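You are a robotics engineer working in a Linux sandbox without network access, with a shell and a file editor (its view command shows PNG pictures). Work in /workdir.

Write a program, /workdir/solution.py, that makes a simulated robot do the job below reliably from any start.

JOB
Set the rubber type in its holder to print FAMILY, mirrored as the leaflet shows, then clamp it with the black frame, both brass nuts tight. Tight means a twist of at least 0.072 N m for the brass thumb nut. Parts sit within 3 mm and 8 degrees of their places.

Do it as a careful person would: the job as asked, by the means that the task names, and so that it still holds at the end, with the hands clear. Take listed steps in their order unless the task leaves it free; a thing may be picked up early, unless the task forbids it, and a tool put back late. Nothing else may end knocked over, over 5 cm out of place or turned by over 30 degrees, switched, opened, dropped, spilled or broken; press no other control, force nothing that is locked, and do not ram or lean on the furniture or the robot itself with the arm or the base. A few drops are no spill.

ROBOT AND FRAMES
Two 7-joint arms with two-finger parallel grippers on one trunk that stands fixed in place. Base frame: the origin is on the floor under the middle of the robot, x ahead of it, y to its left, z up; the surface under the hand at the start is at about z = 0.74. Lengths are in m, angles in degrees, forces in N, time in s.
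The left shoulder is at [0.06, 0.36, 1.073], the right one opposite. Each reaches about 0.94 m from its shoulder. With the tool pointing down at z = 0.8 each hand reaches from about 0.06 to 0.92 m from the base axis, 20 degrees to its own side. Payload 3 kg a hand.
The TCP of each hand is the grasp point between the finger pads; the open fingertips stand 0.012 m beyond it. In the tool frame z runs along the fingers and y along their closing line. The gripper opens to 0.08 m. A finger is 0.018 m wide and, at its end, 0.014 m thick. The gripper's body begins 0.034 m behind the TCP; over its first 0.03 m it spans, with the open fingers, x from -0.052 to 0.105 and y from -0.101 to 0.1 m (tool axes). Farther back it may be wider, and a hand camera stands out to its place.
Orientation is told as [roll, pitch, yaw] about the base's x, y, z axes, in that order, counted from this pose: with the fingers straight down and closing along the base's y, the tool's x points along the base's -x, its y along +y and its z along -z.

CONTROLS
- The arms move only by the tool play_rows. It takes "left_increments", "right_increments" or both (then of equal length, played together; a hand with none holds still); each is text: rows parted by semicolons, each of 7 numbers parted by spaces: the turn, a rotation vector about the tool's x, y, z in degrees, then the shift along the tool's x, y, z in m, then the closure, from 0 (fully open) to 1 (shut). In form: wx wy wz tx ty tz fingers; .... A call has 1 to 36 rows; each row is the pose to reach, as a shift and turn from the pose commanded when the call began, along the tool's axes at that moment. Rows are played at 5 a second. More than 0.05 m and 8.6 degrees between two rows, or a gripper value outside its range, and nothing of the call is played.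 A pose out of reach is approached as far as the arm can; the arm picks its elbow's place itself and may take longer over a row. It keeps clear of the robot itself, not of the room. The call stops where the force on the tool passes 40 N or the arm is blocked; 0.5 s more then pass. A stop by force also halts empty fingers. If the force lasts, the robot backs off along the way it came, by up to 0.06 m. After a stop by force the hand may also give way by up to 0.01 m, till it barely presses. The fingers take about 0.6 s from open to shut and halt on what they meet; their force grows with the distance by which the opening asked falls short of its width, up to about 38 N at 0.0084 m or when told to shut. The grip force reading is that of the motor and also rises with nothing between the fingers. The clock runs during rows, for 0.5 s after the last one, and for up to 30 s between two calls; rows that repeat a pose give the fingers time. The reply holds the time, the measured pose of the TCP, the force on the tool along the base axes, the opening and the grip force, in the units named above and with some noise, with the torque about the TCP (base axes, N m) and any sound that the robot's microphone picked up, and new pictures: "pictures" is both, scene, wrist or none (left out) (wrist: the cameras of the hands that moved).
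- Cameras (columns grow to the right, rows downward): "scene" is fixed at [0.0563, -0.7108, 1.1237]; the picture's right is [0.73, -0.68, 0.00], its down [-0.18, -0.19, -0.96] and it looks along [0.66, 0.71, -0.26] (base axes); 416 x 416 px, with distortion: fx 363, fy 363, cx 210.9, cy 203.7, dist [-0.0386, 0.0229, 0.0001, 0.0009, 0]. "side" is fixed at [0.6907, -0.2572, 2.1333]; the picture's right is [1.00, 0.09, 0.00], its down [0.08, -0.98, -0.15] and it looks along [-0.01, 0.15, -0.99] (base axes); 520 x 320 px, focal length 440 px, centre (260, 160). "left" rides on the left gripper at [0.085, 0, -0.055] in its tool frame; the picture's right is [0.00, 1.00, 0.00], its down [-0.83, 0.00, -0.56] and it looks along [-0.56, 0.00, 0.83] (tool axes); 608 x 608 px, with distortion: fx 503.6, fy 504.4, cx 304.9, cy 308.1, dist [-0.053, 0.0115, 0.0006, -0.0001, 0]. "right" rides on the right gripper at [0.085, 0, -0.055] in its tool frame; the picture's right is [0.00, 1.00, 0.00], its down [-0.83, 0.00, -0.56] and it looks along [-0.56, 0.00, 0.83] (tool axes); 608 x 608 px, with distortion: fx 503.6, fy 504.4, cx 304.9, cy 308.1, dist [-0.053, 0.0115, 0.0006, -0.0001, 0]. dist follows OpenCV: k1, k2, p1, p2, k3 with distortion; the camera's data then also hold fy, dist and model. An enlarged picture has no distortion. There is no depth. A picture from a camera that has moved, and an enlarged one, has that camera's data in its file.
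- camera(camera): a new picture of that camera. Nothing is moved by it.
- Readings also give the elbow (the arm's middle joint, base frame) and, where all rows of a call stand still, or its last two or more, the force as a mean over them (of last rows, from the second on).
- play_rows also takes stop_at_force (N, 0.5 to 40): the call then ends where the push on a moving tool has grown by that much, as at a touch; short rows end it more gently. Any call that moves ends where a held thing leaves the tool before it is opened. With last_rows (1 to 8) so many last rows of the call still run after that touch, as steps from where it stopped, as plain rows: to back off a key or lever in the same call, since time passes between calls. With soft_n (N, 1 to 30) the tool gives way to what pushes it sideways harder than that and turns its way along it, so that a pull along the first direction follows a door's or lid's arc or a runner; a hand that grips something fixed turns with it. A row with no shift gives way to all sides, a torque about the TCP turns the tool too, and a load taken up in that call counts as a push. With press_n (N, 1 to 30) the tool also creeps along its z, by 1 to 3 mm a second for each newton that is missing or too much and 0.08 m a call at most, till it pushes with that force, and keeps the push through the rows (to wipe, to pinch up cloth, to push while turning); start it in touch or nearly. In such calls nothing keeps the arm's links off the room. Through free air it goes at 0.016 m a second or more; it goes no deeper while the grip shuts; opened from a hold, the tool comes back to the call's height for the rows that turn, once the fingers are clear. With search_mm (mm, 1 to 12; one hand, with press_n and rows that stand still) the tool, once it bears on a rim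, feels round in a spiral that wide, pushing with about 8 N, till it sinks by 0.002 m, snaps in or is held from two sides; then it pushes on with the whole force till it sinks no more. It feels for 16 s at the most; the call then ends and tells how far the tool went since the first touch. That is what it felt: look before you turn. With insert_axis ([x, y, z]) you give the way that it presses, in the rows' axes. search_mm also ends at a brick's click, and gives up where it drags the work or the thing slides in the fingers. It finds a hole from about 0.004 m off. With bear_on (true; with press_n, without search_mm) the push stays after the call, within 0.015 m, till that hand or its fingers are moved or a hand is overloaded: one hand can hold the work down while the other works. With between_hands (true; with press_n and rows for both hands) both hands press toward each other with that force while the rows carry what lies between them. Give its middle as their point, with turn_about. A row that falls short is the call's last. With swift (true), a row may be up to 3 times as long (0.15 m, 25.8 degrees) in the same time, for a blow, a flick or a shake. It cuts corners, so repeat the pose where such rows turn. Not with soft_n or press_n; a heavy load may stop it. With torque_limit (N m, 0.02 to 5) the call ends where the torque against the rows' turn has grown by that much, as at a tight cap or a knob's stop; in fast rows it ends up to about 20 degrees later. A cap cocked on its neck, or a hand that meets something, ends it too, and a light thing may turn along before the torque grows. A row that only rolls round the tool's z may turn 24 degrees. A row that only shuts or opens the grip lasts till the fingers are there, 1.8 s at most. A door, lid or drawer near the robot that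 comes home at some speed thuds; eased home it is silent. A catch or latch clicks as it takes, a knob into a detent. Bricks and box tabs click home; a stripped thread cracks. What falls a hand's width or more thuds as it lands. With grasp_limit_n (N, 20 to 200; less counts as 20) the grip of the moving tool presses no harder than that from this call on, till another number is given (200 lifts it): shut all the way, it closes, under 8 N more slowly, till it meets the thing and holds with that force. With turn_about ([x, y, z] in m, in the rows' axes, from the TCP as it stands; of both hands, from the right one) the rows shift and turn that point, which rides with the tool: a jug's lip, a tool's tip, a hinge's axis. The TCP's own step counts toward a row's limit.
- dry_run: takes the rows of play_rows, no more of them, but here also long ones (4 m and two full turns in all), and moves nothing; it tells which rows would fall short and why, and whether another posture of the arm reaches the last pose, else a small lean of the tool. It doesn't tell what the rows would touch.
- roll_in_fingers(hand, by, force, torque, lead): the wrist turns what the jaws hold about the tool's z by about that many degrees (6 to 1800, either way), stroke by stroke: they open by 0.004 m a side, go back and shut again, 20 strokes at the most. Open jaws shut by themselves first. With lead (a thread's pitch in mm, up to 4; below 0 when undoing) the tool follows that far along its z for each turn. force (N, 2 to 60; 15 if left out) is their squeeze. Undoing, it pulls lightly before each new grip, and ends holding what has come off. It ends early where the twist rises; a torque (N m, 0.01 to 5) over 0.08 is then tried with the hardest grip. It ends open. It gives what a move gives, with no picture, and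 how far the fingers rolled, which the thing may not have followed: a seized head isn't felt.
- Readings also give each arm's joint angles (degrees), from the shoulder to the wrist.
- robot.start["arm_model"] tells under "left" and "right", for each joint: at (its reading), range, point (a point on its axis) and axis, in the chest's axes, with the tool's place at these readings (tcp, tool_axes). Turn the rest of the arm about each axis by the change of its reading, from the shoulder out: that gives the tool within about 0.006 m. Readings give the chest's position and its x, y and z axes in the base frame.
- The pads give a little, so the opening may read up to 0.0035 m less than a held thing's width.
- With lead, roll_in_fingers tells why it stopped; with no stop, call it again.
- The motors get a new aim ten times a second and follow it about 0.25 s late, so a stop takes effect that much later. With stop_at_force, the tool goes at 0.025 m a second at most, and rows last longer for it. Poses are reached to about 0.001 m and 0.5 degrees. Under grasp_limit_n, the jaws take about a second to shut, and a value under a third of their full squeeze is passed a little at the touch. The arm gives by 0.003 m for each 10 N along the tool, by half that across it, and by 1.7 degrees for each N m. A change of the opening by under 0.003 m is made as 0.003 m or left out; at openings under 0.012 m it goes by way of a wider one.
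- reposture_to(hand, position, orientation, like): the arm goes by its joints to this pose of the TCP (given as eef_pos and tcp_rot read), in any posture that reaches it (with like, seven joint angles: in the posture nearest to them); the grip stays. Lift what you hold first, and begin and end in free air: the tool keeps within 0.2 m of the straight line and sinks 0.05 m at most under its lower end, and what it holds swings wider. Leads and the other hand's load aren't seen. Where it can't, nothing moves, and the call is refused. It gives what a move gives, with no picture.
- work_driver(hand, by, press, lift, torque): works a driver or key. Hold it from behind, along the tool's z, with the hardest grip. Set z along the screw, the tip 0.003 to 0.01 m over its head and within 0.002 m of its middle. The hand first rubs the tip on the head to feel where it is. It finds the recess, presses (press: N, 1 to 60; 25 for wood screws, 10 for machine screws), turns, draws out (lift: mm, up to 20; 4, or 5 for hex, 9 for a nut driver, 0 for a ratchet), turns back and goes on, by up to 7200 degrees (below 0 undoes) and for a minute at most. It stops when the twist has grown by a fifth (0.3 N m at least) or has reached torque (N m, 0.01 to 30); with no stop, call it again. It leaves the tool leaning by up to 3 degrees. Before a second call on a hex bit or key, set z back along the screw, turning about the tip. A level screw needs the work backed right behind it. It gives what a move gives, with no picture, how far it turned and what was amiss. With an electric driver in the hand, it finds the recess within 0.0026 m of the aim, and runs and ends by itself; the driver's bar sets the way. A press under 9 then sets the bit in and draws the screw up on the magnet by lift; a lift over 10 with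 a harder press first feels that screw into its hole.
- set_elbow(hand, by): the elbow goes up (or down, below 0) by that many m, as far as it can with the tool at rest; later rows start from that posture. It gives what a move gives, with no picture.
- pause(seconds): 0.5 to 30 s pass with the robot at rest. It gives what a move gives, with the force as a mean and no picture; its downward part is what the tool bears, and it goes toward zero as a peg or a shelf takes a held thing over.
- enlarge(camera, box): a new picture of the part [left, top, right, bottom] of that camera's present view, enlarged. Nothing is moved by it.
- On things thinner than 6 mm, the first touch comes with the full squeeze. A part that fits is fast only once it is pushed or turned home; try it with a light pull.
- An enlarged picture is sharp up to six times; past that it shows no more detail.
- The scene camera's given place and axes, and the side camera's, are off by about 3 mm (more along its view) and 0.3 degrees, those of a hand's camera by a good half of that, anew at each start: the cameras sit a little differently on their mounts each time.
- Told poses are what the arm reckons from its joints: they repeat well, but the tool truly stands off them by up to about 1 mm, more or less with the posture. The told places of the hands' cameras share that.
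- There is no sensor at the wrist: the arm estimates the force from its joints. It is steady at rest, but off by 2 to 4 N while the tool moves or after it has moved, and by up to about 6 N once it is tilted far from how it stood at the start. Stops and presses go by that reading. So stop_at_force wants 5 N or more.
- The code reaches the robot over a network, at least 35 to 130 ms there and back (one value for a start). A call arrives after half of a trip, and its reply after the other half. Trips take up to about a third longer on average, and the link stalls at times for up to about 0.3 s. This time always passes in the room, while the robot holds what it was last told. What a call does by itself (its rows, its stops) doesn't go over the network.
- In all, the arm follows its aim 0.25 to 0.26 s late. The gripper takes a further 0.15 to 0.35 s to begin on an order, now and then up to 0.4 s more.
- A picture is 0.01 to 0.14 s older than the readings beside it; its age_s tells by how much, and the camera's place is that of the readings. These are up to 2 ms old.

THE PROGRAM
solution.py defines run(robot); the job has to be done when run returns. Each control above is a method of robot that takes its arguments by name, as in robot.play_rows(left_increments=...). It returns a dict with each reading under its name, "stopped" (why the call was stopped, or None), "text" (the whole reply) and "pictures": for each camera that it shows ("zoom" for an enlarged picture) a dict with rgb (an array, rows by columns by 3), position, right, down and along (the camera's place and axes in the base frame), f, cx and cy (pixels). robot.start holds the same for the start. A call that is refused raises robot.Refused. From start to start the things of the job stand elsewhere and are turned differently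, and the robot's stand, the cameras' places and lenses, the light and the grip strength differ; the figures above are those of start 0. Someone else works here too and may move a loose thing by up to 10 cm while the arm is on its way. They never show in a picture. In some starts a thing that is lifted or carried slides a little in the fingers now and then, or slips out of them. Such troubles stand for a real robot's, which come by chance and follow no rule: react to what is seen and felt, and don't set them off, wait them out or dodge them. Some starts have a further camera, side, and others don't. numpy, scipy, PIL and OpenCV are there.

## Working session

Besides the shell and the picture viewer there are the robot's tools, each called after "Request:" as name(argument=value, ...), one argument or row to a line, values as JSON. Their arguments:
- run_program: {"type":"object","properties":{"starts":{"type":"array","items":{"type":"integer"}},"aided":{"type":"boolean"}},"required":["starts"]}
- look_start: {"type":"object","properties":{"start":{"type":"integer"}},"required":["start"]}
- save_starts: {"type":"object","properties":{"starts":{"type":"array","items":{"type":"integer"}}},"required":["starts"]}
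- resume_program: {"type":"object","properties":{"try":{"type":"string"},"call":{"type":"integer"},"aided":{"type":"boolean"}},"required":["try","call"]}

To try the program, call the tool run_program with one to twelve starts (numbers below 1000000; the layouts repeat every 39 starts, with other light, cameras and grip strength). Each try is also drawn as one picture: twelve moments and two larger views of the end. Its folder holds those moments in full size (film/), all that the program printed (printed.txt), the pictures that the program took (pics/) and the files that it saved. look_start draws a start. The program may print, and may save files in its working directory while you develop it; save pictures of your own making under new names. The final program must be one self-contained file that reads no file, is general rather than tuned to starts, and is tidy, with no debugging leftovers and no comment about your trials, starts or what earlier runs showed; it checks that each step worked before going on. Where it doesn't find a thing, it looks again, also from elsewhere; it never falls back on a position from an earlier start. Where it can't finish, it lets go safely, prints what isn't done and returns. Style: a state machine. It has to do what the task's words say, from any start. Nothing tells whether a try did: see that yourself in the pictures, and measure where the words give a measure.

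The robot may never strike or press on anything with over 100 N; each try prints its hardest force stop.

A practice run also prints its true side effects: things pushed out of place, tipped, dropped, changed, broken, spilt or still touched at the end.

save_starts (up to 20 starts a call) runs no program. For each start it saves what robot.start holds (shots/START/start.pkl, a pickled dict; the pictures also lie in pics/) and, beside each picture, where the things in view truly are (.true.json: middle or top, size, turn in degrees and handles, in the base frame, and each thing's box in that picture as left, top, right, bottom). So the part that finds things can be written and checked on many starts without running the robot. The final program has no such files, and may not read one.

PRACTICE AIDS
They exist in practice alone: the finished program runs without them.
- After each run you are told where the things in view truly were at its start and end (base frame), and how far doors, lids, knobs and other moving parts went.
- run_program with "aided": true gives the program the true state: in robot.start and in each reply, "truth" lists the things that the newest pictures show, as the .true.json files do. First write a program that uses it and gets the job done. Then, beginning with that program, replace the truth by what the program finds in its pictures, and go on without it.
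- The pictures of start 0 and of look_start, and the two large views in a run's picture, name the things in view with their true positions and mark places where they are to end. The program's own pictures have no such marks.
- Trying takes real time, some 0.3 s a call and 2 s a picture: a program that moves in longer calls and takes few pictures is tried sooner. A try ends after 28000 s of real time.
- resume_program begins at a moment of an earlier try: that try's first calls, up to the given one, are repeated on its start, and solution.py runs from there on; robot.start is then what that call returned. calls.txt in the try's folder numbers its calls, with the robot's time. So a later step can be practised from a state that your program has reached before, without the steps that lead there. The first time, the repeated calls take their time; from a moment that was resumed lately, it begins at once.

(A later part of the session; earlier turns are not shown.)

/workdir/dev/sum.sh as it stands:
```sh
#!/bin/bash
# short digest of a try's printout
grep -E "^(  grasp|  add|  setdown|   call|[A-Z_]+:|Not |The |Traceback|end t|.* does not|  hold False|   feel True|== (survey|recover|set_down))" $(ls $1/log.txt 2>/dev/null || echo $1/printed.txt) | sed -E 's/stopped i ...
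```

Request:
run_program(
  starts=[39,43,44,58,60,77],
)

```text
start 39: the program ran to its end; ended at 885 s after 276 calls; force stops 0; side effects: none; picture: runs/022_start39/film.png
truly, at the start (base frame, m): rubber type f middle [0.784, 0.125, 0.765], turned 15.0 degrees; rubber type a middle [0.774, -0.395, 0.761], turned 35.0 degrees; rubber type m middle [0.805, 0.264, 0.756], turned 94.0 degrees; rubber type i middle [0.752, -0.287, 0.765], turned 57.0 degrees; rubber type l middle [0.623, 0.18, 0.765], turned -87.0 degrees; rubber type y middle [0.829, -0.291, 0.761], turned 72.0 degrees; black clamp frame middle [0.787, -0.05, 0.753], turned -99.0 degrees; brass thumb nut middle [0.68, 0.13, 0.754], turned -90.0 degrees; brass thumb nut middle [0.605, -0.319, 0.754], turned 3.0 degrees; metal type holder middle [0.665, -0.07, 0.764], turned -90.0 degrees; rubber type board middle [0.69, -0.07, 0.748], turned -90.0 degrees
truly, at the end (base frame, m): rubber type f middle [0.664, -0.135, 0.774], turned -91.0 degrees; rubber type a middle [0.665, -0.109, 0.774], turned -90.0 degrees; rubber type m middle [0.664, -0.083, 0.774], turned -91.0 degrees; rubber type i middle [0.664, -0.058, 0.774], turned 90.0 degrees; rubber type l middle [0.665, -0.032, 0.774], turned -90.0 degrees; rubber type y middle [0.665, -0.006, 0.774], turned -90.0 degrees; black clamp frame middle [0.665, -0.071, 0.769], turned -90.0 degrees; brass thumb nut middle [0.664, -0.183, 0.778], turned -97.0 degrees; brass thumb nut middle [0.665, 0.041, 0.778], turned -67.0 degrees; red foam heart middle [0.637, -0.639, 0.754], turned -90.0 degrees; foam sticker o middle [0.64, -0.705, 0.754], turned -90.0 degrees; foam sticker f middle [0.64, -0.573, 0.754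], turned -90.0 degrees; foam sticker c middle [0.718, -0.639, 0.754], turned -90.0 degrees; foam sticker n middle [0.718, -0.705, 0.754], turned -90.0 degrees; foam sticker p middle [0.718, -0.573, 0.754], turned -90.0 degrees; foam sticker u middle [0.796, -0.639, 0.754], turned -90.0 degrees
nut does not seem to be in its place any more.
Y does not seem to be in its place any more.
The type is set and clamped.
end t 884.5 views 74 troubles 0

start 43: the program ran to its end; ended at 857 s after 353 calls; force stops 0; side effects: ty i on the floor; picture: runs/022_start43/film.png
truly, at the start (base frame, m): rubber type f middle [0.733, 0.084, 0.765], turned 46.0 degrees; rubber type a middle [0.676, -0.364, 0.765], turned 105.0 degrees; rubber type m middle [0.762, 0.22, 0.754], turned 180.0 degrees; rubber type i middle [0.8, -0.338, 0.751], turned -31.0 degrees; rubber type l middle [0.708, 0.186, 0.765], turned -20.0 degrees; rubber type y middle [0.699, -0.278, 0.765], turned -53.0 degrees; black clamp frame middle [0.72, -0.12, 0.753], turned -90.0 degrees; brass thumb nut middle [0.786, -0.051, 0.745], turned -150.0 degrees; brass thumb nut middle [0.531, -0.202, 0.754], turned 52.0 degrees; metal type holder middle [0.615, -0.12, 0.764], turned -90.0 degrees; rubber type board middle [0.64, -0.12, 0.748], turned -90.0 degrees; word stamp leaflet middle [0.917, -0.142, 0.873], turned -91.0 degrees
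truly, at the end (base frame, m): rubber type f middle [0.616, -0.184, 0.775], turned -90.0 degrees; rubber type a middle [0.616, -0.158, 0.775], turned -90.0 degrees; rubber type m middle [0.615, -0.132, 0.775], turned -90.0 degrees; rubber type i middle [0.783, 0.696, 0.014], turned 11.0 degrees; rubber type l middle [0.708, 0.186, 0.765], turned -20.0 degrees; rubber type y middle [0.699, -0.278, 0.765], turned -53.0 degrees; black clamp frame middle [0.72, -0.12, 0.753], turned -90.0 degrees; brass thumb nut middle [0.786, -0.051, 0.745], turned -150.0 degrees; brass thumb nut middle [0.531, -0.202, 0.754], turned 52.0 degrees; foam sticker f middle [0.59, -0.623, 0.754], turned -90.0 degrees; red foam heart middle [0.587, -0.689, 0.754], turned -90.0 degrees; foam sticker p middle [0.668, -0.623, 0.754], turned -90.0 degrees; foam sticker c middle [0.668, -0.689, 0.754], turned -90.0 degrees; foam sticker o middle [0.59, -0.755, 0.754], turned -90.0 degrees; foam sticker n middle [0.668, -0.755, 0.754], turned -90.0 degrees; foam sticker r middle [0.746, -0.623, 0.754], turned -90.0 degrees
SET_DOWN: stopped in row 4 (right hand): the held thing left the tool; the commanded pose is now the measured one
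SET_DOWN: stopped in row 13 (left hand): the held thing left the tool; the commanded pose is now the measured one
Not every part was found.
Not in place: I, L, Y, frame, nut, nut.
end t 857.1 views 122 troubles 2

start 44: the program ran to its end; ended at 938 s after 303 calls; force stops 0; side effects: none; picture: runs/022_start44/film.png
truly, at the start (base frame, m): rubber type f middle [0.683, 0.223, 0.765], turned -54.0 degrees; rubber type a middle [0.638, -0.304, 0.751], turned 132.0 degrees; rubber type m middle [0.594, 0.076, 0.765], turned 142.0 degrees; rubber type i middle [0.68, -0.168, 0.765], turned -10.0 degrees; rubber type l middle [0.627, 0.359, 0.76], turned 156.0 degrees; rubber type y middle [0.792, -0.192, 0.765], turned -124.0 degrees; black clamp frame middle [0.77, 0.03, 0.753], turned -90.0 degrees; brass thumb nut middle [0.84, 0.026, 0.745], turned -85.0 degrees; brass thumb nut middle [0.629, -0.245, 0.754], turned -79.0 degrees; metal type holder middle [0.665, 0.03, 0.764], turned -90.0 degrees; rubber type board middle [0.69, 0.03, 0.748], turned -90.0 degrees; foam sticker f middle [0.64, -0.473, 0.754], turned -90.0 degrees; foam sticker p middle [0.718, -0.473, 0.754], turned -90.0 degrees
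truly, at the end (base frame, m): rubber type f middle [0.665, -0.035, 0.774], turned -90.0 degrees; rubber type a middle [0.665, -0.009, 0.774], turned -90.0 degrees; rubber type m middle [0.665, 0.017, 0.774], turned -90.0 degrees; rubber type i middle [0.665, 0.043, 0.774], turned 90.0 degrees; rubber type l middle [0.665, 0.069, 0.774], turned -90.0 degrees; rubber type y middle [0.664, 0.094, 0.774], turned -90.0 degrees; black clamp frame middle [0.664, 0.029, 0.769], turned -90.0 degrees; brass thumb nut middle [0.664, 0.142, 0.778], turned 52.0 degrees; brass thumb nut middle [0.664, -0.082, 0.778], turned -109.0 degrees; foam sticker o middle [0.64, -0.605, 0.754], turned -90.0 degrees; red foam heart middle [0.637, -0.539, 0.754], turned -90.0 degrees; foam sticker n middle [0.718, -0.605, 0.754], turned -90.0 degrees; foam sticker c middle [0.718, -0.539, 0.754], turned -90.0 degrees; foam sticker f middle [0.64, -0.473, 0.754], turned -90.0 degrees; foam sticker p middle [0.718, -0.473, 0.754], turned -90.0 degrees; blue foam flower middle [0.796, -0.605, 0.755], turned -90.0 degrees
SET_DOWN: stopped in row 6 (left hand): the held thing left the tool; the commanded pose is now the measured one
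The type is set and clamped.
end t 937.5 views 81 troubles 1

start 58: the program ran to its end; ended at 844 s after 386 calls; force stops 0; side effects: none; picture: runs/022_start58/film.png
truly, at the start (base frame, m): rubber type f middle [0.768, 0.256, 0.765], turned 31.0 degrees; rubber type a middle [0.584, -0.12, 0.765], turned 153.0 degrees; rubber type m middle [0.637, 0.377, 0.751], turned -114.0 degrees; rubber type i middle [0.845, -0.193, 0.756], turned -155.0 degrees; rubber type l middle [0.643, 0.283, 0.765], turned -170.0 degrees; rubber type y middle [0.814, -0.143, 0.765], turned -69.0 degrees; black clamp frame middle [0.77, 0.03, 0.753], turned -90.0 degrees; brass thumb nut middle [0.821, 0.244, 0.751], turned -104.0 degrees; brass thumb nut middle [0.653, -0.298, 0.745], turned 74.0 degrees; metal type holder middle [0.665, 0.03, 0.764], turned -90.0 degrees; rubber type board middle [0.69, 0.03, 0.748], turned -90.0 degrees; foam sticker f middle [0.64, -0.473, 0.754], turned -90.0 degrees; foam sticker p middle [0.718, -0.473, 0.754], turned -90.0 degrees
truly, at the end (base frame, m): rubber type f middle [0.664, -0.035, 0.775], turned -90.0 degrees; rubber type a middle [0.665, -0.009, 0.775], turned -91.0 degrees; rubber type m middle [0.666, 0.018, 0.775], turned -90.0 degrees; rubber type i middle [0.491, 0.016, 0.754], turned 90.0 degrees; rubber type l middle [0.643, 0.283, 0.765], turned -170.0 degrees; rubber type y middle [0.814, -0.143, 0.765], turned -69.0 degrees; black clamp frame middle [0.77, 0.03, 0.753], turned -90.0 degrees; brass thumb nut middle [0.821, 0.244, 0.751], turned -104.0 degrees; brass thumb nut middle [0.653, -0.298, 0.745], turned 74.0 degrees; foam sticker o middle [0.64, -0.605, 0.754], turned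 -90.0 degrees; red foam heart middle [0.637, -0.539, 0.754], turned -90.0 degrees; foam sticker n middle [0.718, -0.605, 0.754], turned -90.0 degrees; foam sticker c middle [0.718, -0.539, 0.754], turned -90.0 degrees; foam sticker f middle [0.64, -0.473, 0.754], turned -90.0 degrees; blue foam flower middle [0.796, -0.605, 0.755], turned -90.0 degrees; foam sticker p middle [0.718, -0.473, 0.754], turned -90.0 degrees
SET_DOWN: stopped in row 18 (right hand): the held thing left the tool; the commanded pose is now the measured one
Not in place: I, L, Y, frame, nut, nut.
end t 843.6 views 106 troubles 1

start 60: the program ran to its end; ended at 1106 s after 386 calls; force stops 0; side effects: none; picture: runs/022_start60/film.png
truly, at the start (base frame, m): rubber type f middle [0.793, 0.158, 0.765], turned -155.0 degrees; rubber type a middle [0.673, -0.235, 0.765], turned 136.0 degrees; rubber type m middle [0.718, 0.235, 0.765], turned -175.0 degrees; rubber type i middle [0.793, -0.24, 0.765], turned 20.0 degrees; rubber type l middle [0.656, 0.263, 0.765], turned -37.0 degrees; rubber type y middle [0.851, -0.227, 0.765], turned 176.0 degrees; black clamp frame middle [0.82, -0.02, 0.753], turned -90.0 degrees; brass thumb nut middle [0.873, 0.137, 0.75], turned 15.0 degrees; brass thumb nut middle [0.785, -0.295, 0.754], turned -26.0 degrees; metal type holder middle [0.715, -0.02, 0.764], turned -90.0 degrees; rubber type board middle [0.74, -0.02, 0.748], turned -90.0 degrees
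truly, at the end (base frame, m): rubber type f middle [0.715, -0.085, 0.774], turned -90.0 degrees; rubber type a middle [0.715, -0.059, 0.774], turned -90.0 degrees; rubber type m middle [0.715, -0.033, 0.775], turned -90.0 degrees; rubber type i middle [0.715, -0.007, 0.775], turned 90.0 degrees; rubber type l middle [0.715, 0.019, 0.775], turned -90.0 degrees; rubber type y middle [0.715, 0.044, 0.775], turned -90.0 degrees; black clamp frame middle [0.715, -0.022, 0.769], turned -90.0 degrees; brass thumb nut middle [0.538, -0.01, 0.745], turned 112.0 degrees; brass thumb nut middle [0.715, -0.133, 0.778], turned -173.0 degrees; foam sticker o middle [0.69, -0.655, 0.754], turned -90.0 degrees; red foam heart middle [0.687, -0.589, 0.754], turned -90.0 degrees; foam sticker f middle [0.69, -0.523, 0.754], turned -90.0 degrees; foam sticker n middle [0.768, -0.655, 0.754], turned -90.0 degrees; foam sticker c middle [0.768, -0.589, 0.754], turned -90.0 degrees; foam sticker p middle [0.768, -0.523, 0.754], turned -90.0 degrees; blue foam flower middle [0.846, -0.655, 0.755], turned -90.0 degrees
Not in place: nut, nut.
end t 1105.9 views 95 troubles 0

start 77: the program ran to its end; ended at 1648 s after 560 calls; force stops 0; side effects: none; picture: runs/022_start77/film.png
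truly, at the start (base frame, m): rubber type f middle [0.76, 0.106, 0.765], turned -25.0 degrees; rubber type a middle [0.724, -0.378, 0.765], turned 46.0 degrees; rubber type m middle [0.688, 0.225, 0.765], turned -162.0 degrees; rubber type i middle [0.72, -0.115, 0.765], turned -168.0 degrees; rubber type l middle [0.583, 0.035, 0.765], turned 119.0 degrees; rubber type y middle [0.799, -0.266, 0.765], turned -164.0 degrees; black clamp frame middle [0.77, -0.07, 0.753], turned -90.0 degrees; brass thumb nut middle [0.827, 0.147, 0.75], turned 89.0 degrees; brass thumb nut middle [0.65, -0.372, 0.754], turned -54.0 degrees; metal type holder middle [0.665, -0.07, 0.764], turned -90.0 degrees; rubber type board middle [0.69, -0.07, 0.748], turned -90.0 degrees; foam sticker f middle [0.64, -0.573, 0.754], turned -90.0 degrees
truly, at the end (base frame, m): rubber type f middle [0.665, -0.135, 0.774], turned -90.0 degrees; rubber type a middle [0.664, -0.109, 0.774], turned -90.0 degrees; rubber type m middle [0.664, -0.083, 0.774], turned -90.0 degrees; rubber type i middle [0.664, -0.057, 0.774], turned -90.0 degrees; rubber type l middle [0.665, -0.031, 0.774], turned -90.0 degrees; rubber type y middle [0.665, -0.006, 0.774], turned -90.0 degrees; black clamp frame middle [0.664, -0.07, 0.769], turned -90.0 degrees; brass thumb nut middle [0.506, -0.606, 0.75], turned -58.0 degrees; brass thumb nut middle [0.664, -0.182, 0.778], turned -163.0 degrees; red foam heart middle [0.637, -0.639, 0.754], turned -90.0 degrees; foam sticker o middle [0.64, -0.705, 0.754], turned -90.0 degrees; foam sticker f middle [0.64, -0.573, 0.754], turned -90.0 degrees; foam sticker c middle [0.718, -0.639, 0.754], turned -90.0 degrees; foam sticker n middle [0.718, -0.705, 0.754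], turned -90.0 degrees; foam sticker p middle [0.718, -0.573, 0.754], turned -90.0 degrees; foam sticker u middle [0.796, -0.639, 0.754], turned -90.0 degrees
SET_DOWN: stopped in row 13 (right hand): the held thing left the tool; the commanded pose is now the measured one
SET_DOWN: stopped in row 6 (right hand): the held thing left the tool; the commanded pose is now the measured one
Not in place: nut, nut.
end t 1648.2 views 207 troubles 2
```

```bash
cd /workdir; for s in 43 44 58; do echo "#### $s"; dev/sum.sh runs/022_start$s 150 | grep -v reposture; done
```

```text
#### 43
== survey t20 call10 cpu6
  add frame [0.7204,-0.1196,0.7527] tilt0 yaw90
  add F [0.7336,0.085,0.7645] tilt0 yaw47
  add Y [0.6989,-0.2772,0.7645] tilt0 yaw-53
  add A [0.6763,-0.3634,0.7645] tilt0 yaw105
  add nut [0.7872,-0.0505,0.7454] tilt0 yaw-6
  add None [0.7627,0.2184,0.7547] tilt101 yaw-179
  add L [0.7089,0.1849,0.7645] tilt0 yaw-20
  add nut [0.5317,-0.2015,0.7544] tilt0 yaw103
  add None [0.8004,-0.3369,0.7509] tilt90 yaw-32
  grasp F [0.7336,0.085,0.7645] tilt0 yaw47 -> left c0.3 [0.7336,0.085,0.7697] y47 p0 r0 w36
  grasp A [0.6763,-0.3634,0.7645] tilt0 yaw105 -> right c0.3 [0.6763,-0.3634,0.7697] y-75 p0 r0 w36
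  grasp None [0.7627,0.2184,0.7547] tilt101 yaw-179 -> left c11.4 [0.7627,0.2209,0.7552] y-89 p-9 r0 w31
== set_down t212 call98 cpu50
  setdown [0.4423,-0.0599,0.755] y180 p-9 r0 tilt 101
  setdown [0.4435,-0.0608,0.7561] y180 p-11 r0 tilt 101
  add None [0.4385,-0.0616,0.7547] tilt101 yaw88
  grasp None [0.8004,-0.3369,0.7509] tilt90 yaw-32 -> right c23.1 [0.8027,-0.3383,0.7559] y-0 p-18 r0 w50
== set_down t252 call115 cpu55
  setdown [0.4404,-0.1277,0.7559] y90 p-18 r0 tilt 90
  setdown [0.441,-0.1156,0.7595] y90 p-19 r0 tilt 90
  add None [0.4402,-0.1303,0.7509] tilt90 yaw45
  grasp None [0.4385,-0.0616,0.7547] tilt101 yaw88 -> right c11.0 [0.4427,-0.0618,0.7539] y-2 p0 r0 w31
== set_down t290 call133 cpu60
  setdown [0.3794,-0.0599,0.754] y-0 p0 r0 tilt 101
   call play_rows  -> the held thing left the tool  [0.3808,-0.0599,0.8116] open 0.0 F [-2.7, 0.5, 0.3]
SET_DOWN: the held thing left the tool
== recover t291 call134 cpu61
== survey t294 call136 cpu61
  add None [0.4007,-0.1154,0.7509] tilt90 yaw13
  grasp None [0.4402,-0.1303,0.7509] tilt90 yaw45 -> left c11.2 [0.4401,-0.1314,0.7539] y-2 p0 r0 w37
== set_down t328 call151 cpu68
  setdown [0.4413,0.0101,0.7536] y-0 p-0 r0 tilt 90
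  setdown [0.4409,0.0099,0.7538] y-0 p-2 r0 tilt 90
  add None [0.4416,0.0144,0.7509] tilt90 yaw52
  grasp None [0.4007,-0.1154,0.7509] tilt90 yaw13 -> left c8.0 [0.4073,-0.1106,0.7569] y36 p46 r0 w36
== set_down t356 call167 cpu73
  setdown [0.3769,-0.0626,0.7676] y120 p-27 r0 tilt 17
  setdown [0.3771,-0.0628,0.7678] y120 p-27 r0 tilt 17
  add M [0.3789,-0.0648,0.7555] tilt0 yaw-60
  grasp M [0.3789,-0.0648,0.7555] tilt0 yaw-60 -> left c0.0 [0.3789,-0.0648,0.7607] y-60 p0 r0 w36
  grasp None [0.4416,0.0144,0.7509] tilt90 yaw52 -> left c7.3 [0.4417,0.021,0.7569] y-90 p-27 r0 w36
== set_down t424 call200 cpu79
  setdown [0.4404,-0.0629,0.7656] y-90 p46 r0 tilt 17
   call play_rows  -> the held thing left the tool  [0.5226,0.391,0.8842] open 0.0 F [-0.8, 0.4, -0.3]
SET_DOWN: the held thing left the tool
== recover t427 call201 cpu79
== survey t428 call202 cpu79
  add nut [0.5184,-0.5934,0.7404] tilt55 yaw0
  add None [0.6358,-0.0051,0.7564] tilt46 yaw180
  grasp None [0.6358,-0.0051,0.7564] tilt46 yaw180 -> None
  grasp drag ('right', '[0.6358,-0.0091,0.7906] y-0 p0 r0', '[0.,70.,0.]')
  add None [0.6428,0.0011,0.7456] tilt34 yaw174
  grasp None [0.6428,0.0011,0.7456] tilt34 yaw174 -> None
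  grasp drag ('right', '[0.6414,-0.0027,0.779] y105 p0 r0', '[23.9,65.8,0.]')
   feel True err[-0.1,0.5,4.5] F[-1.7, -1.3, 0.4]
== survey t666 call279 cpu179
  add nut [0.6429,-0.0511,0.7565] tilt56 yaw-0
  add nut [0.5986,-0.128,0.7556] tilt60 yaw0
  add nut [0.5983,-0.1839,0.7542] tilt65 yaw17
  add nut [0.5974,-0.175,0.7555] tilt67 yaw-19
Not every part was found.
Not in place: I, L, Y, frame, nut, nut.
end t 857.1 views 122 troubles 2
#### 44
== survey t22 call10 cpu5
  add frame [0.7693,0.0303,0.7535] tilt0 yaw90
  add M [0.5931,0.0765,0.7653] tilt0 yaw142
  add L [0.6257,0.359,0.7592] tilt20 yaw156
  add Y [0.7922,-0.1935,0.7653] tilt0 yaw-124
  add F [0.6813,0.2235,0.7653] tilt0 yaw-54
  add nut [0.8399,0.0267,0.7462] tilt0 yaw-106
  add None [0.6388,-0.3057,0.7517] tilt90 yaw13
  add nut [0.6302,-0.2467,0.7552] tilt0 yaw50
  add I [0.6803,-0.1697,0.7653] tilt0 yaw-11
  grasp F [0.6813,0.2235,0.7653] tilt0 yaw-54 -> left c0.3 [0.6813,0.2235,0.7705] y-54 p0 r0 w36
  grasp None [0.6388,-0.3057,0.7517] tilt90 yaw13 -> right c12.6 [0.6422,-0.3094,0.7577] y110 p-27 r0 w49
== set_down t187 call83 cpu48
  setdown [0.4904,0.0101,0.765] y-90 p46 r0 tilt 17
  setdown [0.4887,0.0159,0.7674] y135 p46 r0 tilt 19
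  add A [0.488,0.0177,0.7563] tilt0 yaw-45
  grasp A [0.488,0.0177,0.7563] tilt0 yaw-45 -> right c0.0 [0.488,0.0177,0.7615] y135 p0 r0 w36
  grasp M [0.5931,0.0765,0.7653] tilt0 yaw142 -> right c0.0 [0.5931,0.0765,0.7705] y-38 p0 r0 w36
  grasp I [0.6803,-0.1697,0.7653] tilt0 yaw-11 -> right c0.0 [0.6803,-0.1697,0.7705] y-11 p0 r0 w36
  grasp L [0.6257,0.359,0.7592] tilt20 yaw156 -> left c0.5 [0.6266,0.3611,0.7657] y-24 p12 r-19 w36
  grasp Y [0.7922,-0.1935,0.7653] tilt0 yaw-124 -> right c0.3 [0.7922,-0.1935,0.7705] y56 p0 r0 w36
  grasp frame [0.7693,0.0303,0.7535] tilt0 yaw90 -> right c0.7 [0.7694,-0.0097,0.7631] y90 p-0 r-0 w60
  grasp nut [0.8399,0.0267,0.7462] tilt0 yaw-106 -> left c8.1 [0.8376,0.0276,0.7568] y-20 p-18 r0 w31
== set_down t405 call198 cpu62
  setdown [0.489,0.0166,0.7564] y-60 p-18 r0 tilt 0
   call play_rows  -> the held thing left the tool  [0.6682,0.0227,0.8171] open 0.0 F [-1.0, 0.2, 1.4]
SET_DOWN: the held thing left the tool
== recover t407 call199 cpu62
== survey t410 call201 cpu62
  add nut [0.7396,0.0482,0.7552] tilt180 yaw-14
  grasp nut [0.6302,-0.2467,0.7552] tilt0 yaw50 -> right c0.3 [0.6302,-0.2467,0.7632] y180 p0 r0 w31
== survey t435 call212 cpu67
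  add nut [0.7294,-0.2365,0.7552] tilt0 yaw-64
  grasp nut [0.7396,0.0482,0.7552] tilt180 yaw-14 -> left c16.9 [0.742,0.051,0.7663] y-130 p-27 r0 w31
== set_down t470 call227 cpu71
  setdown [0.4806,0.0142,0.7598] y180 p46 r0 tilt 107
  setdown [0.4816,0.0092,0.7616] y-150 p46 r0 tilt 107
  add nut [0.4878,0.0133,0.7517] tilt90 yaw-73
  grasp nut [0.7294,-0.2365,0.7552] tilt0 yaw-64 -> right c0.3 [0.7294,-0.2365,0.7632] y41 p0 r0 w31
   feel True err[0.2,0.2,4.7] F[-0.9, 1.1, 0.6]
   call play_rows search -> SANK  [0.6644,-0.0848,0.7923] open 0.0198 F [-1.0, 1.5, 0.3]
   call roll_in_fingers  -> None 1030.0 [0.6647,-0.0844,0.7884] open 0.032 F [-0.7, 0.7, -0.8]
   call roll_in_fingers  -> None 900.0 [0.6645,-0.085,0.7868] open 0.032 F [-1.2, 0.3, 0.4]
   call roll_in_fingers  -> TIGHT 255.0 [0.6646,-0.0852,0.787] open 0.032 F [-0.9, 1.0, 0.0]
  grasp nut [0.4878,0.0133,0.7517] tilt90 yaw-73 -> right c8.8 [0.4911,0.0149,0.7618] y-154 p-27 r0 w31
== set_down t702 call264 cpu76
  setdown [0.4829,0.0186,0.7566] y150 p46 r0 tilt 17
  setdown [0.4833,0.0183,0.7574] y150 p46 r0 tilt 21
  add nut [0.4914,0.0146,0.7462] tilt0 yaw4
  grasp nut [0.4914,0.0146,0.7462] tilt0 yaw4 -> right c0.0 [0.4914,0.0146,0.7542] y130 p0 r0 w31
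   call roll_in_fingers  -> None 990.0 [0.666,0.1394,0.7903] open 0.032 F [-0.5, 0.5, 0.3]
   call roll_in_fingers  -> None 910.0 [0.6644,0.1409,0.7892] open 0.032 F [-0.6, -0.1, 0.1]
   call roll_in_fingers  -> TIGHT 264.0 [0.6644,0.14,0.7882] open 0.032 F [-1.6, -0.5, -0.3]
  grasp nut [0.6648,-0.085,0.7796] tilt0 yaw30 -> right c7.5 [0.6648,-0.085,0.7876] y90 p0 r0 w31
   call roll_in_fingers  -> TIGHT 1.0 [0.6647,-0.0851,0.7878] open 0.0324 F [-1.9, 1.2, -0.9]
The type is set and clamped.
end t 937.5 views 81 troubles 1
#### 58
== survey t20 call10 cpu6
  add frame [0.7688,0.0309,0.7527] tilt0 yaw90
  add F [0.7662,0.2564,0.7645] tilt0 yaw30
  add Y [0.8142,-0.1438,0.7645] tilt0 yaw-69
  add I [0.8451,-0.1943,0.7555] tilt0 yaw25
  add nut [0.654,-0.2991,0.7454] tilt0 yaw-8
  add A [0.5845,-0.1208,0.7645] tilt0 yaw153
  add None [0.6355,0.3773,0.7509] tilt90 yaw92
  add L [0.6412,0.2837,0.7645] tilt0 yaw-170
  add nut [0.8207,0.2449,0.749] tilt40 yaw-7
  grasp F [0.7662,0.2564,0.7645] tilt0 yaw30 -> left c0.0 [0.7662,0.2564,0.7697] y30 p0 r0 w36
== survey t137 call61 cpu48
  add F [0.692,0.2775,0.7645] tilt0 yaw36
  grasp F [0.692,0.2775,0.7645] tilt0 yaw36 -> left c0.0 [0.692,0.2775,0.7697] y36 p0 r0 w36
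  grasp A [0.5845,-0.1208,0.7645] tilt0 yaw153 -> left c0.0 [0.5845,-0.1208,0.7697] y153 p0 r0 w36
  grasp None [0.6355,0.3773,0.7509] tilt90 yaw92 -> left c7.3 [0.6389,0.383,0.7569] y-121 p-27 r0 w36
== set_down t214 call105 cpu57
  setdown [0.4904,0.0116,0.7662] y-90 p46 r0 tilt 17
  setdown [0.4905,0.0174,0.767] y90 p46 r0 tilt 20
  add M [0.4897,0.0172,0.7555] tilt0 yaw-92
  grasp M [0.4897,0.0172,0.7555] tilt0 yaw-92 -> left c0.0 [0.4897,0.0172,0.7607] y-92 p0 r0 w36
  grasp I [0.8451,-0.1943,0.7555] tilt0 yaw25 -> right c7.8 [0.8451,-0.1943,0.7635] y-155 p46 r0 w36
== set_down t296 call141 cpu65
  setdown [0.4904,0.015,0.7637] y90 p46 r0 tilt 0
   call play_rows  -> the held thing left the tool  [0.5815,-0.1165,0.8538] open 0.0 F [-0.1, 2.3, 0.2]
SET_DOWN: the held thing left the tool
== recover t302 call142 cpu66
== survey t304 call143 cpu66
  add None [0.5017,-0.06,0.7547] tilt101 yaw169
  grasp None [0.5017,-0.06,0.7547] tilt101 yaw169 -> right c11.0 [0.5025,-0.0559,0.7539] y79 p0 r0 w31
== set_down t339 call159 cpu72
  setdown [0.4946,0.0148,0.754] y-0 p-0 r0 tilt 101
  setdown [0.4965,0.0149,0.7538] y-0 p0 r0 tilt 101
  add None [0.4906,0.0154,0.7547] tilt101 yaw90
  grasp None [0.4906,0.0154,0.7547] tilt101 yaw90 -> right c11.0 [0.4948,0.0154,0.7539] y180 p0 r0 w31
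== set_down t372 call175 cpu77
  setdown [0.495,0.0148,0.7539] y180 p0 r0 tilt 101
  setdown [0.4866,0.0148,0.7533] y-0 p0 r0 tilt 101
  add None [0.4917,0.0152,0.7547] tilt101 yaw-90
  grasp None [0.4917,0.0152,0.7547] tilt101 yaw-90 -> right c11.0 [0.4875,0.0153,0.7539] y180 p0 r0 w31
== set_down t409 call192 cpu82
  setdown [0.4945,0.0148,0.7544] y-0 p0 r0 tilt 101
  setdown [0.4945,0.0149,0.7538] y-0 p0 r0 tilt 101
  add None [0.4914,0.0157,0.7547] tilt101 yaw90
  grasp None [0.4914,0.0157,0.7547] tilt101 yaw90 -> right c11.0 [0.4956,0.0157,0.7539] y180 p0 r0 w31
== set_down t445 call208 cpu88
  setdown [0.4953,0.0148,0.7537] y180 p0 r0 tilt 101
  setdown [0.4862,0.0148,0.7536] y-0 p-0 r0 tilt 101
  add None [0.4913,0.0152,0.7547] tilt101 yaw-90
  grasp None [0.4913,0.0152,0.7547] tilt101 yaw-90 -> right c11.0 [0.4871,0.0153,0.7539] y180 p0 r0 w31
== set_down t482 call225 cpu93
  setdown [0.4944,0.0148,0.7536] y-0 p0 r0 tilt 101
  setdown [0.4944,0.0149,0.7534] y-0 p0 r0 tilt 101
  add None [0.4905,0.0155,0.7547] tilt101 yaw90
  grasp None [0.4905,0.0155,0.7547] tilt101 yaw90 -> right c11.0 [0.4947,0.0155,0.7539] y180 p0 r0 w31
== set_down t516 call241 cpu98
  setdown [0.4945,0.0148,0.7537] y180 p0 r0 tilt 101
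  setdown [0.4873,0.0148,0.7531] y-0 p0 r0 tilt 101
  add None [0.4921,0.015,0.7547] tilt101 yaw-90
  grasp None [0.4921,0.015,0.7547] tilt101 yaw-90 -> right c11.0 [0.4878,0.0151,0.7539] y180 p0 r0 w31
== set_down t554 call258 cpu103
  setdown [0.4947,0.0148,0.7536] y-0 p-0 r0 tilt 101
  setdown [0.4957,0.0149,0.7532] y-0 p1 r0 tilt 101
  add None [0.4907,0.0155,0.7547] tilt101 yaw90
  grasp None [0.4907,0.0155,0.7547] tilt101 yaw90 -> right c11.0 [0.495,0.0155,0.7539] y180 p0 r0 w31
== set_down t589 call274 cpu108
  setdown [0.4952,0.0148,0.7536] y180 p0 r0 tilt 101
  setdown [0.4866,0.0148,0.753] y-0 p-0 r0 tilt 101
  add None [0.4921,0.0148,0.7547] tilt101 yaw-90
  grasp None [0.4921,0.0148,0.7547] tilt101 yaw-90 -> right c11.0 [0.4878,0.0148,0.7539] y180 p0 r0 w31
== set_down t626 call291 cpu114
  setdown [0.4943,0.0148,0.7542] y-0 p0 r0 tilt 101
  setdown [0.4948,0.0149,0.7538] y-0 p1 r0 tilt 101
   feel True err[-0.1,-0.2,0.] F[-1.1, 1.3, 0.6]
  add None [0.4906,0.015,0.7547] tilt101 yaw90
  grasp None [0.4906,0.015,0.7547] tilt101 yaw90 -> right c11.0 [0.4948,0.0149,0.7539] y180 p0 r0 w31
== set_down t662 call307 cpu118
  setdown [0.495,0.0148,0.7538] y180 p0 r0 tilt 101
  setdown [0.4867,0.0148,0.7533] y-0 p0 r0 tilt 101
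   feel True err[-0.2,0.1,0.2] F[-0.8, 0.3, 0.6]
  add None [0.4915,0.0151,0.7547] tilt101 yaw-90
  grasp None [0.4915,0.0151,0.7547] tilt101 yaw-90 -> right c11.0 [0.4872,0.0151,0.7539] y180 p0 r0 w31
== set_down t701 call324 cpu124
  setdown [0.4946,0.0148,0.7542] y-0 p-0 r0 tilt 101
  setdown [0.495,0.0149,0.7538] y-0 p1 r0 tilt 101
  add None [0.4909,0.0148,0.7547] tilt101 yaw90
  grasp None [0.4909,0.0148,0.7547] tilt101 yaw90 -> right c11.0 [0.4951,0.0149,0.7539] y180 p0 r0 w31
== set_down t738 call340 cpu129
  setdown [0.4944,0.0148,0.7539] y180 p-0 r0 tilt 101
  setdown [0.4879,0.0148,0.7532] y-0 p0 r0 tilt 101
  add None [0.4922,0.0153,0.7547] tilt101 yaw-90
  grasp None [0.4922,0.0153,0.7547] tilt101 yaw-90 -> right c11.0 [0.4879,0.0153,0.7539] y180 p0 r0 w31
== set_down t776 call357 cpu134
  setdown [0.4948,0.0148,0.7539] y-0 p-0 r0 tilt 101
  setdown [0.4955,0.0149,0.7533] y-0 p1 r0 tilt 101
  add None [0.4905,0.016,0.7547] tilt101 yaw90
  grasp None [0.4905,0.016,0.7547] tilt101 yaw90 -> right c11.0 [0.4947,0.016,0.7539] y180 p0 r0 w31
== set_down t812 call373 cpu139
  setdown [0.4951,0.0148,0.7537] y180 p0 r0 tilt 101
  setdown [0.4868,0.0148,0.7529] y-0 p0 r0 tilt 101
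  add None [0.492,0.0153,0.7547] tilt101 yaw-90
Not in place: I, L, Y, frame, nut, nut.
end t 843.6 views 106 troubles 1
```

```bash
cd /workdir; for s in 60 77; do echo "#### $s"; dev/sum.sh runs/022_start$s 140 | grep -v reposture | sed -n '/grasp frame/,$p' | head -70; done; grep -A14 "== review" runs/022_start39/log.txt | cut -c1-150
```

```text
#### 60
  grasp frame [0.819,-0.0196,0.7531] tilt0 yaw90 -> right c5.0 [0.817,-0.1212,0.764] y-180 p10 r0 w60
== set_down t378 call179 cpu61
  setdown [0.5428,0.091,0.7553] y-0 p10 r0 tilt 0
  setdown [0.5388,-0.1121,0.755] y180 p10 r0 tilt 0
  grasp frame [0.5414,-0.0103,0.7441] tilt0 yaw90 -> right c0.0 [0.5413,-0.0503,0.7536] y90 p0 r0 w60
   feel True err[0.3,-0.2,19.2] F[-1.1, -1.8, -0.2]
   call play_rows search -> SANK  [0.7156,-0.0578,0.7785] open 0.0455 F [-2.3, -0.8, -0.4]
  grasp nut [0.7862,-0.2959,0.7548] tilt0 yaw-119 -> right c0.0 [0.7862,-0.2959,0.7628] y166 p0 r0 w31
   call roll_in_fingers  -> None 1030.0 [0.7148,-0.1341,0.7874] open 0.0318 F [0.7, -0.9, -1.4]
   call roll_in_fingers  -> None 900.0 [0.7146,-0.1346,0.7855] open 0.0318 F [0.0, 0.3, -0.7]
   call roll_in_fingers  -> TIGHT 223.0 [0.7144,-0.1348,0.7856] open 0.0322 F [0.4, -0.9, -0.6]
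  add nut [0.7314,-0.1436,0.7602] tilt90 yaw-1
  grasp nut [0.8726,0.1374,0.7494] tilt32 yaw11 -> left c17.9 [0.8711,0.1397,0.7629] y-31 p-18 r-9 w32
== set_down t642 call232 cpu75
  setdown [0.5407,-0.0054,0.7612] y-90 p-27 r0 tilt 18
  setdown [0.5366,-0.0035,0.7673] y120 p42 r0 tilt 90
  add nut [0.5436,-0.0093,0.7512] tilt90 yaw-165
  grasp nut [0.7314,-0.1436,0.7602] tilt90 yaw-1 -> None
  grasp drag None
  add nut [0.7451,-0.1481,0.7455] tilt69 yaw138
  grasp nut [0.5436,-0.0093,0.7512] tilt90 yaw-165 -> left c6.9 [0.5415,-0.0064,0.7583] y-54 p-27 r0 w31
== set_down t723 call257 cpu97
  setdown [0.5362,-0.0129,0.7561] y-150 p46 r0 tilt 17
  setdown [0.5356,-0.0104,0.7595] y-0 p-19 r0 tilt 90
  add nut [0.5409,-0.0099,0.7512] tilt90 yaw-91
  grasp nut [0.7451,-0.1481,0.7455] tilt69 yaw138 -> None
  grasp drag None
  add nut [0.7442,-0.1483,0.7465] tilt69 yaw159
  grasp nut [0.5409,-0.0099,0.7512] tilt90 yaw-91 -> right c7.2 [0.5351,-0.0098,0.7568] y179 p46 r0 w31
== set_down t816 call282 cpu129
  setdown [0.5407,-0.0137,0.756] y90 p-27 r0 tilt 17
  setdown [0.5407,-0.0137,0.756] y90 p-27 r0 tilt 17
  add nut [0.5418,-0.0094,0.7458] tilt0 yaw-5
  grasp nut [0.7442,-0.1483,0.7465] tilt69 yaw159 -> None
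  grasp drag None
  add None [0.7406,-0.1412,0.7474] tilt29 yaw7
  grasp nut [0.5418,-0.0094,0.7458] tilt0 yaw-5 -> right c0.0 [0.5418,-0.0094,0.7538] y50 p0 r0 w31
   feel True err[0.,0.2,8.6] F[-1.5, -0.9, -0.5]
   call play_rows search -> None  [0.718,-0.1338,0.7962] open 0.0199 F [-1.1, 2.4, 6.8]
== set_down t914 call312 cpu161
  setdown [0.5408,-0.0103,0.7541] y180 p-2 r0 tilt 0
  setdown [0.5415,-0.0103,0.7537] y180 p-3 r0 tilt 0
  add nut [0.5438,-0.0101,0.7458] tilt0 yaw-26
  grasp nut [0.5438,-0.0101,0.7458] tilt0 yaw-26 -> right c0.0 [0.5438,-0.0101,0.7538] y50 p0 r0 w31
   feel True err[-0.4,-0.2,1.2] F[0.0, 0.2, 1.5]
   call play_rows search -> None  [0.7178,-0.1335,0.7965] open 0.0199 F [0.9, 2.8, 6.6]
   feel True err[-0.1,-0.3,8.8] F[-0.5, 0.1, 0.1]
   call play_rows search -> None  [0.7156,-0.1351,0.7965] open 0.0199 F [3.7, 0.0, 6.9]
== set_down t998 call343 cpu165
  setdown [0.5411,-0.0102,0.7537] y180 p-4 r0 tilt 0
  setdown [0.5422,-0.0103,0.7538] y180 p-5 r0 tilt 0
  add nut [0.5434,-0.0106,0.7458] tilt0 yaw-8
  grasp nut [0.5434,-0.0106,0.7458] tilt0 yaw-8 -> right c0.0 [0.5434,-0.0106,0.7538] y-53 p0 r0 w31
   feel True err[0.3,0.3,8.1] F[0.4, 0.0, -0.5]
   call play_rows search -> None  [0.7172,-0.1353,0.7961] open 0.0199 F [1.4, 2.0, 5.6]
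   feel True err[0.1,0.,8.7] F[0.9, -0.9, -0.2]
   call play_rows search -> None  [0.7146,-0.1341,0.7961] open 0.0199 F [2.3, 3.6, 6.7]
== set_down t1086 call375 cpu168
  setdown [0.54,-0.0104,0.7536] y-0 p-3 r0 tilt 0
  setdown [0.5394,-0.0104,0.7536] y-0 p-4 r0 tilt 0
  add nut [0.5395,-0.0106,0.7458] tilt0 yaw-64
Not in place: nut, nut.
end t 1105.9 views 95 troubles 0
#### 77
  grasp frame [0.7685,-0.0709,0.7529] tilt0 yaw90 -> right c5.0 [0.7684,-0.1725,0.7624] y-0 p-0 r0 w60
== set_down t337 call161 cpu56
  setdown [0.4892,-0.138,0.7533] y-0 p0 r0 tilt 0
  setdown [0.4898,-0.1372,0.753] y-0 p-1 r0 tilt 0
  grasp frame [0.4899,-0.0348,0.7439] tilt0 yaw90 -> right c0.0 [0.4896,-0.0748,0.7534] y90 p-0 r-0 w60
   feel True err[0.2,-0.2,3.7] F[0.7, 1.3, 1.3]
   call play_rows search -> SANK  [0.6629,-0.111,0.7792] open 0.0452 F [0.2, 0.8, 0.1]
  grasp nut [0.6492,-0.3728,0.7546] tilt0 yaw26 -> right c0.0 [0.6492,-0.3728,0.7626] y116 p0 r0 w31
   feel True err[-0.2,0.1,2.6] F[1.4, -0.6, 0.4]
   call roll_in_fingers  -> None 1040.0 [0.6634,-0.1832,0.7879] open 0.032 F [1.3, -0.2, -0.2]
   call roll_in_fingers  -> None 900.0 [0.6634,-0.183,0.7861] open 0.032 F [0.5, 0.4, -1.1]
   call roll_in_fingers  -> TIGHT 209.0 [0.6631,-0.1837,0.7865] open 0.032 F [-0.7, -0.7, -0.4]
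  add None [0.673,-0.163,0.7675] tilt56 yaw152
  grasp nut [0.8267,0.148,0.751] tilt90 yaw-125 -> left c11.3 [0.8255,0.148,0.7589] y-0 p-9 r0 w31
== set_down t586 call213 cpu69
  setdown [0.4888,-0.0351,0.7596] y-120 p-9 r0 tilt 90
  setdown [0.4886,-0.031,0.7621] y-90 p-11 r0 tilt 90
  add nut [0.4894,-0.0338,0.751] tilt90 yaw2
  grasp nut [0.4894,-0.0338,0.751] tilt90 yaw2 -> right c6.9 [0.4895,-0.0374,0.7582] y91 p-27 r0 w31
== set_down t626 call232 cpu71
  setdown [0.483,-0.0354,0.7559] y180 p46 r0 tilt 17
  setdown [0.4842,-0.0328,0.7562] y150 p46 r0 tilt 22
   call play_rows  -> the held thing left the tool  [0.5171,-0.2479,0.8563] open 0.0 F [1.0, -1.1, -1.8]
SET_DOWN: the held thing left the tool
== recover t635 call235 cpu72
== survey t637 call236 cpu72
  add nut [0.5159,-0.1496,0.7456] tilt180 yaw9
  add nut [0.639,0.0299,0.7547] tilt71 yaw0
  grasp nut [0.5159,-0.1496,0.7456] tilt180 yaw9 -> right c16.6 [0.5166,-0.1532,0.7567] y100 p-27 r0 w31
== set_down t786 call300 cpu112
  setdown [0.4791,-0.0354,0.7587] y180 p46 r0 tilt 107
   call play_rows  -> the held thing left the tool  [0.5623,-0.5379,0.9116] open 0.0 F [-1.1, -0.2, -0.5]
SET_DOWN: the held thing left the tool
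== recover t794 call303 cpu112
== survey t795 call304 cpu112
  add None [0.6758,0.0425,0.7636] tilt59 yaw164
  add nut [0.6388,-0.0409,0.7554] tilt72 yaw0
  grasp nut [0.639,0.0299,0.7547] tilt71 yaw0 -> None
  grasp drag None
  add nut [0.6377,0.0541,0.7483] tilt64 yaw0
  grasp nut [0.6388,-0.0409,0.7554] tilt72 yaw0 -> None
  grasp drag None
== survey t993 call376 cpu210
  add nut [0.6336,-0.056,0.7653] tilt62 yaw-8
  grasp nut [0.6377,0.0541,0.7483] tilt64 yaw0 -> None
  grasp drag None
  add nut [0.6383,0.0499,0.7477] tilt62 yaw0
  grasp nut [0.6336,-0.056,0.7653] tilt62 yaw-8 -> None
  grasp drag ('right', '[0.6339,-0.058,0.789] y-0 p-15 r0', '[-60.6,35.,0.]')
   feel True err[0.4,0.3,1.3] F[0.1, -1.0, 0.6]
== survey t1078 call397 cpu262
  add nut [0.6391,0.0255,0.7541] tilt71 yaw-0
  grasp nut [0.6383,0.0499,0.7477] tilt62 yaw0 -> None
  grasp drag None
  add nut [0.6362,0.0496,0.749] tilt62 yaw-7
  grasp nut [0.6391,0.0255,0.7541] tilt71 yaw-0 -> None
  grasp drag None
== survey t1268 call462 cpu355
  add None [0.5728,-0.5484,0.7393] tilt58 yaw-180
  add nut [0.6394,-0.1895,0.7584] tilt70 yaw-1
  grasp nut [0.6362,0.0496,0.749] tilt62 yaw-7 -> None
  grasp drag None
  add nut [0.6372,0.0514,0.745] tilt58 yaw-11
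  grasp nut [0.6394,-0.1895,0.7584] tilt70 yaw-1 -> None
  grasp drag None
  add nut [0.6403,-0.1941,0.7425] tilt64 yaw0
  grasp nut [0.6372,0.0514,0.745] tilt58 yaw-11 -> None
  grasp drag None
  add nut [0.6384,0.049,0.7472] tilt63 yaw-0
  grasp nut [0.6403,-0.1941,0.7425] tilt64 yaw0 -> None
== review t872 call271 cpu79
   best measure_holder v[73, 74] q0.72 at [0.6656,-0.0669,0.7638]
   fit measure_holder STUDS v[73, 74] q0.00 d[0.,0.,0.] r[0.,0.,0.]
   fit is_home FRAME v[73, 74] q0.85 d[-0.1,0.2,0.] r[0.1,0.6,0.]
   fit is_home F v[73, 74] q0.54 d[0.1,-0.2,0.] r[0.6,0.5,-0.1]
   fit is_home I v[73, 74] q0.46 d[0.,-0.9,0.] r[-1.3,-0.2,0.3]
   fit is_home L v[73, 74] q0.62 d[0.,-0.7,0.] r[-1.3,-0.4,-0.4]
   fit is_home NUT v[73, 74] q0.41 d[0.2,0.1,0.] r[-0.2,-0.1,0.]
nut does not seem to be in its place any more.
   fit is_home NUT v[73, 74] q0.49 d[-0.3,0.2,0.] r[0.3,0.2,0.1]
   fit is_home A v[73, 74] q0.46 d[0.5,0.,0.] r[-0.3,-0.3,-0.2]
   fit is_home M v[73, 74] q0.50 d[0.,0.3,0.] r[-0.7,0.1,1.]
   fit is_home Y v[73, 74] q0.45 d[0.1,0.3,0.] r[-0.1,0.7,-0.9]
Y does not seem to be in its place any more.
== finish t879 call275 cpu80
```

```bash
cd /workdir; for s in 43 44 58 77; do echo "### $s"; grep -B11 "^SET_DOWN" runs/022_start$s/log.txt | grep -E "^==|grasp|hold|call|posture" | cut -c1-170; done; for s in 39 60 77; do echo "## $s"; grep -A8 "TIGHT\|rose to the torque" runs/022_start$s/log.txt | grep -E "best|fit|add" | cut -c1-140; done
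```

```text
### 43
== reach t277 call127 cpu60
  grasp None [0.4385,-0.0616,0.7547] tilt101 yaw88 -> right c11.0 [0.4427,-0.0618,0.7539] y-2 p0 r0 w31
   posture right [0.4425,-0.0622,0.7988] y-2 p-0 r-0 [12.,23.,22.,139.,-24.,22.,57.] ik [37.,21.,1.,139.,-1.,20.,41.] elbow [0.2421, -0.2889, 1.3339]
== lift t287 call131 cpu60
== bring t290 call133 cpu60
== set_down t290 call133 cpu60
   call play_rows  -> stopped in row 4 (right hand): the held thing left the tool; the commanded pose is now the measured one  [0.3808,-0.0599,0.8116] open 0.0 F [-2.7, 0
== reach t414 call194 cpu79
  grasp None [0.4416,0.0144,0.7509] tilt90 yaw52 -> left c7.3 [0.4417,0.021,0.7569] y-90 p-27 r0 w36
   posture left [0.4415,0.0415,0.7959] y-90 p-27 r0 [-20.,39.,44.,142.,-40.,-1.,-35.] ik [40.,23.,2.,136.,83.,19.,-129.] elbow [0.3099, 0.3919, 1.2809]
== lift t420 call198 cpu79
== bring t424 call200 cpu79
== set_down t424 call200 cpu79
   call play_rows  -> stopped in row 13 (left hand): the held thing left the tool; the commanded pose is now the measured one  [0.5226,0.391,0.8842] open 0.0 F [-0.8, 0.4
### 44
== choose t388 call191 cpu61
== reach t388 call191 cpu61
  grasp nut [0.8399,0.0267,0.7462] tilt0 yaw-106 -> left c8.1 [0.8376,0.0276,0.7568] y-20 p-18 r0 w31
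== lift t402 call196 cpu62
== bring t405 call198 cpu62
== set_down t405 call198 cpu62
   call play_rows  -> stopped in row 6 (left hand): the held thing left the tool; the commanded pose is now the measured one  [0.6682,0.0227,0.8171] open 0.0 F [-1.0, 0.2
### 58
== reach t278 call134 cpu64
  grasp I [0.8451,-0.1943,0.7555] tilt0 yaw25 -> right c7.8 [0.8451,-0.1943,0.7635] y-155 p46 r0 w36
   posture right [0.816,-0.2077,0.7942] y-155 p46 r0 [-13.,66.,44.,81.,72.,-17.,69.] ik [10.,56.,8.,80.,104.,3.,64.] elbow [0.3781, -0.3769, 1.1461]
== lift t294 call139 cpu65
== bring t296 call141 cpu65
== set_down t296 call141 cpu65
   call play_rows  -> stopped in row 18 (right hand): the held thing left the tool; the commanded pose is now the measured one  [0.5815,-0.1165,0.8538] open 0.0 F [-0.1, 
### 77
== lift t624 call230 cpu71
== bring t626 call232 cpu71
== set_down t626 call232 cpu71
   posture right [0.4837,-0.0351,0.8013] y180 p46 r0 [92.,48.,-35.,138.,46.,-24.,-155.] ik [42.,25.,-2.,132.,-116.,31.,-28.] elbow [0.0971, -0.0788, 1.235]
   fit measure_hold NUT v[62] q0.97 d[-0.5,0.,-1.3] r[0.,4.4,0.]
  hold True nut [7.4,0.,10.1] up [0.924,0.,-0.382] open 0.0196
   call play_rows  -> stopped in row 13 (right hand): the held thing left the tool; the commanded pose is now the measured one  [0.5171,-0.2479,0.8563] open 0.0 F [1.0, -
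  grasp nut [0.5159,-0.1496,0.7456] tilt180 yaw9 -> right c16.6 [0.5166,-0.1532,0.7567] y100 p-27 r0 w31
   posture right [0.5206,-0.1739,0.7963] y100 p-27 r-1 [-48.,47.,55.,137.,-32.,20.,-71.] ik [18.,23.,1.,134.,58.,31.,-134.] elbow [0.2859, -0.511, 1.254]
== lift t783 call298 cpu112
== bring t786 call300 cpu112
== set_down t786 call300 cpu112
   call reposture_to  -> None  [0.5793,-0.6405,0.9311] open 0.0196 F [-0.6, -0.2, 0.0] T [-0.1, 0.21, 0.02]
   call play_rows  -> stopped in row 6 (right hand): the held thing left the tool; the commanded pose is now the measured one  [0.5623,-0.5379,0.9116] open 0.0 F [-1.1, -
## 39
   best measure_holder v[67] q0.80 at [0.6649,-0.0665,0.7641]
   fit measure_holder STUDS v[67] q0.00 d[0.,0.,0.] r[0.,0.,0.]
   fit is_home NUT v[67] q0.48 d[0.1,-0.3,0.6] r[-0.2,-0.3,-0.1]
   best measure_holder v[70] q0.54 at [0.6658,-0.0703,0.7638]
   fit measure_holder STUDS v[70] q0.00 d[0.,0.,0.] r[0.,0.,0.]
   fit is_home NUT v[70] q0.81 d[-0.4,0.,0.2] r[0.1,-0.4,0.8]
   best measure_holder v[72] q0.94 at [0.6669,-0.0656,0.7642]
   fit measure_holder STUDS v[72] q0.00 d[0.,0.,0.] r[0.,0.,0.]
   fit is_home NUT v[72] q0.51 d[0.,0.2,0.3] r[-0.1,0.5,0.4]
   best measure_holder v[73, 74] q0.72 at [0.6656,-0.0669,0.7638]
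## 60
   best measure_holder v[58] q0.72 at [0.7147,-0.0179,0.765]
   fit measure_holder STUDS v[58] q0.00 d[0.,0.,0.] r[0.,0.,0.]
   fit is_home NUT v[58] q0.32 d[-0.5,0.5,-0.1] r[-0.1,0.,0.]
   best identify v[59, 60] q0.69 at [0.7314,-0.1436,0.7625]
   best identify v[59, 60] q0.60 at [0.7286,-0.1381,0.7571]
   best identify v[59, 60] q0.65 at [0.7276,-0.1357,0.7641]
  add nut [0.7314,-0.1436,0.7602] tilt90 yaw-1
## 77
   best measure_holder v[54] q0.76 at [0.6637,-0.0662,0.7637]
   fit measure_holder STUDS v[54] q0.00 d[0.,0.,0.] r[0.,0.,0.]
   fit is_home NUT v[54] q0.44 d[0.2,-0.1,0.2] r[0.2,-0.1,-0.3]
   best identify v[55, 56] q0.55 at [0.682,-0.1963,0.7599]
   best identify v[55, 56] q0.62 at [0.6762,-0.186,0.759]
   best identify v[55, 56] q0.68 at [0.6728,-0.1628,0.7678]
   fit identify TYPE v[55, 56] q0.70 d[0.3,-0.2,-0.3] r[-0.8,-1.,-0.4]
```

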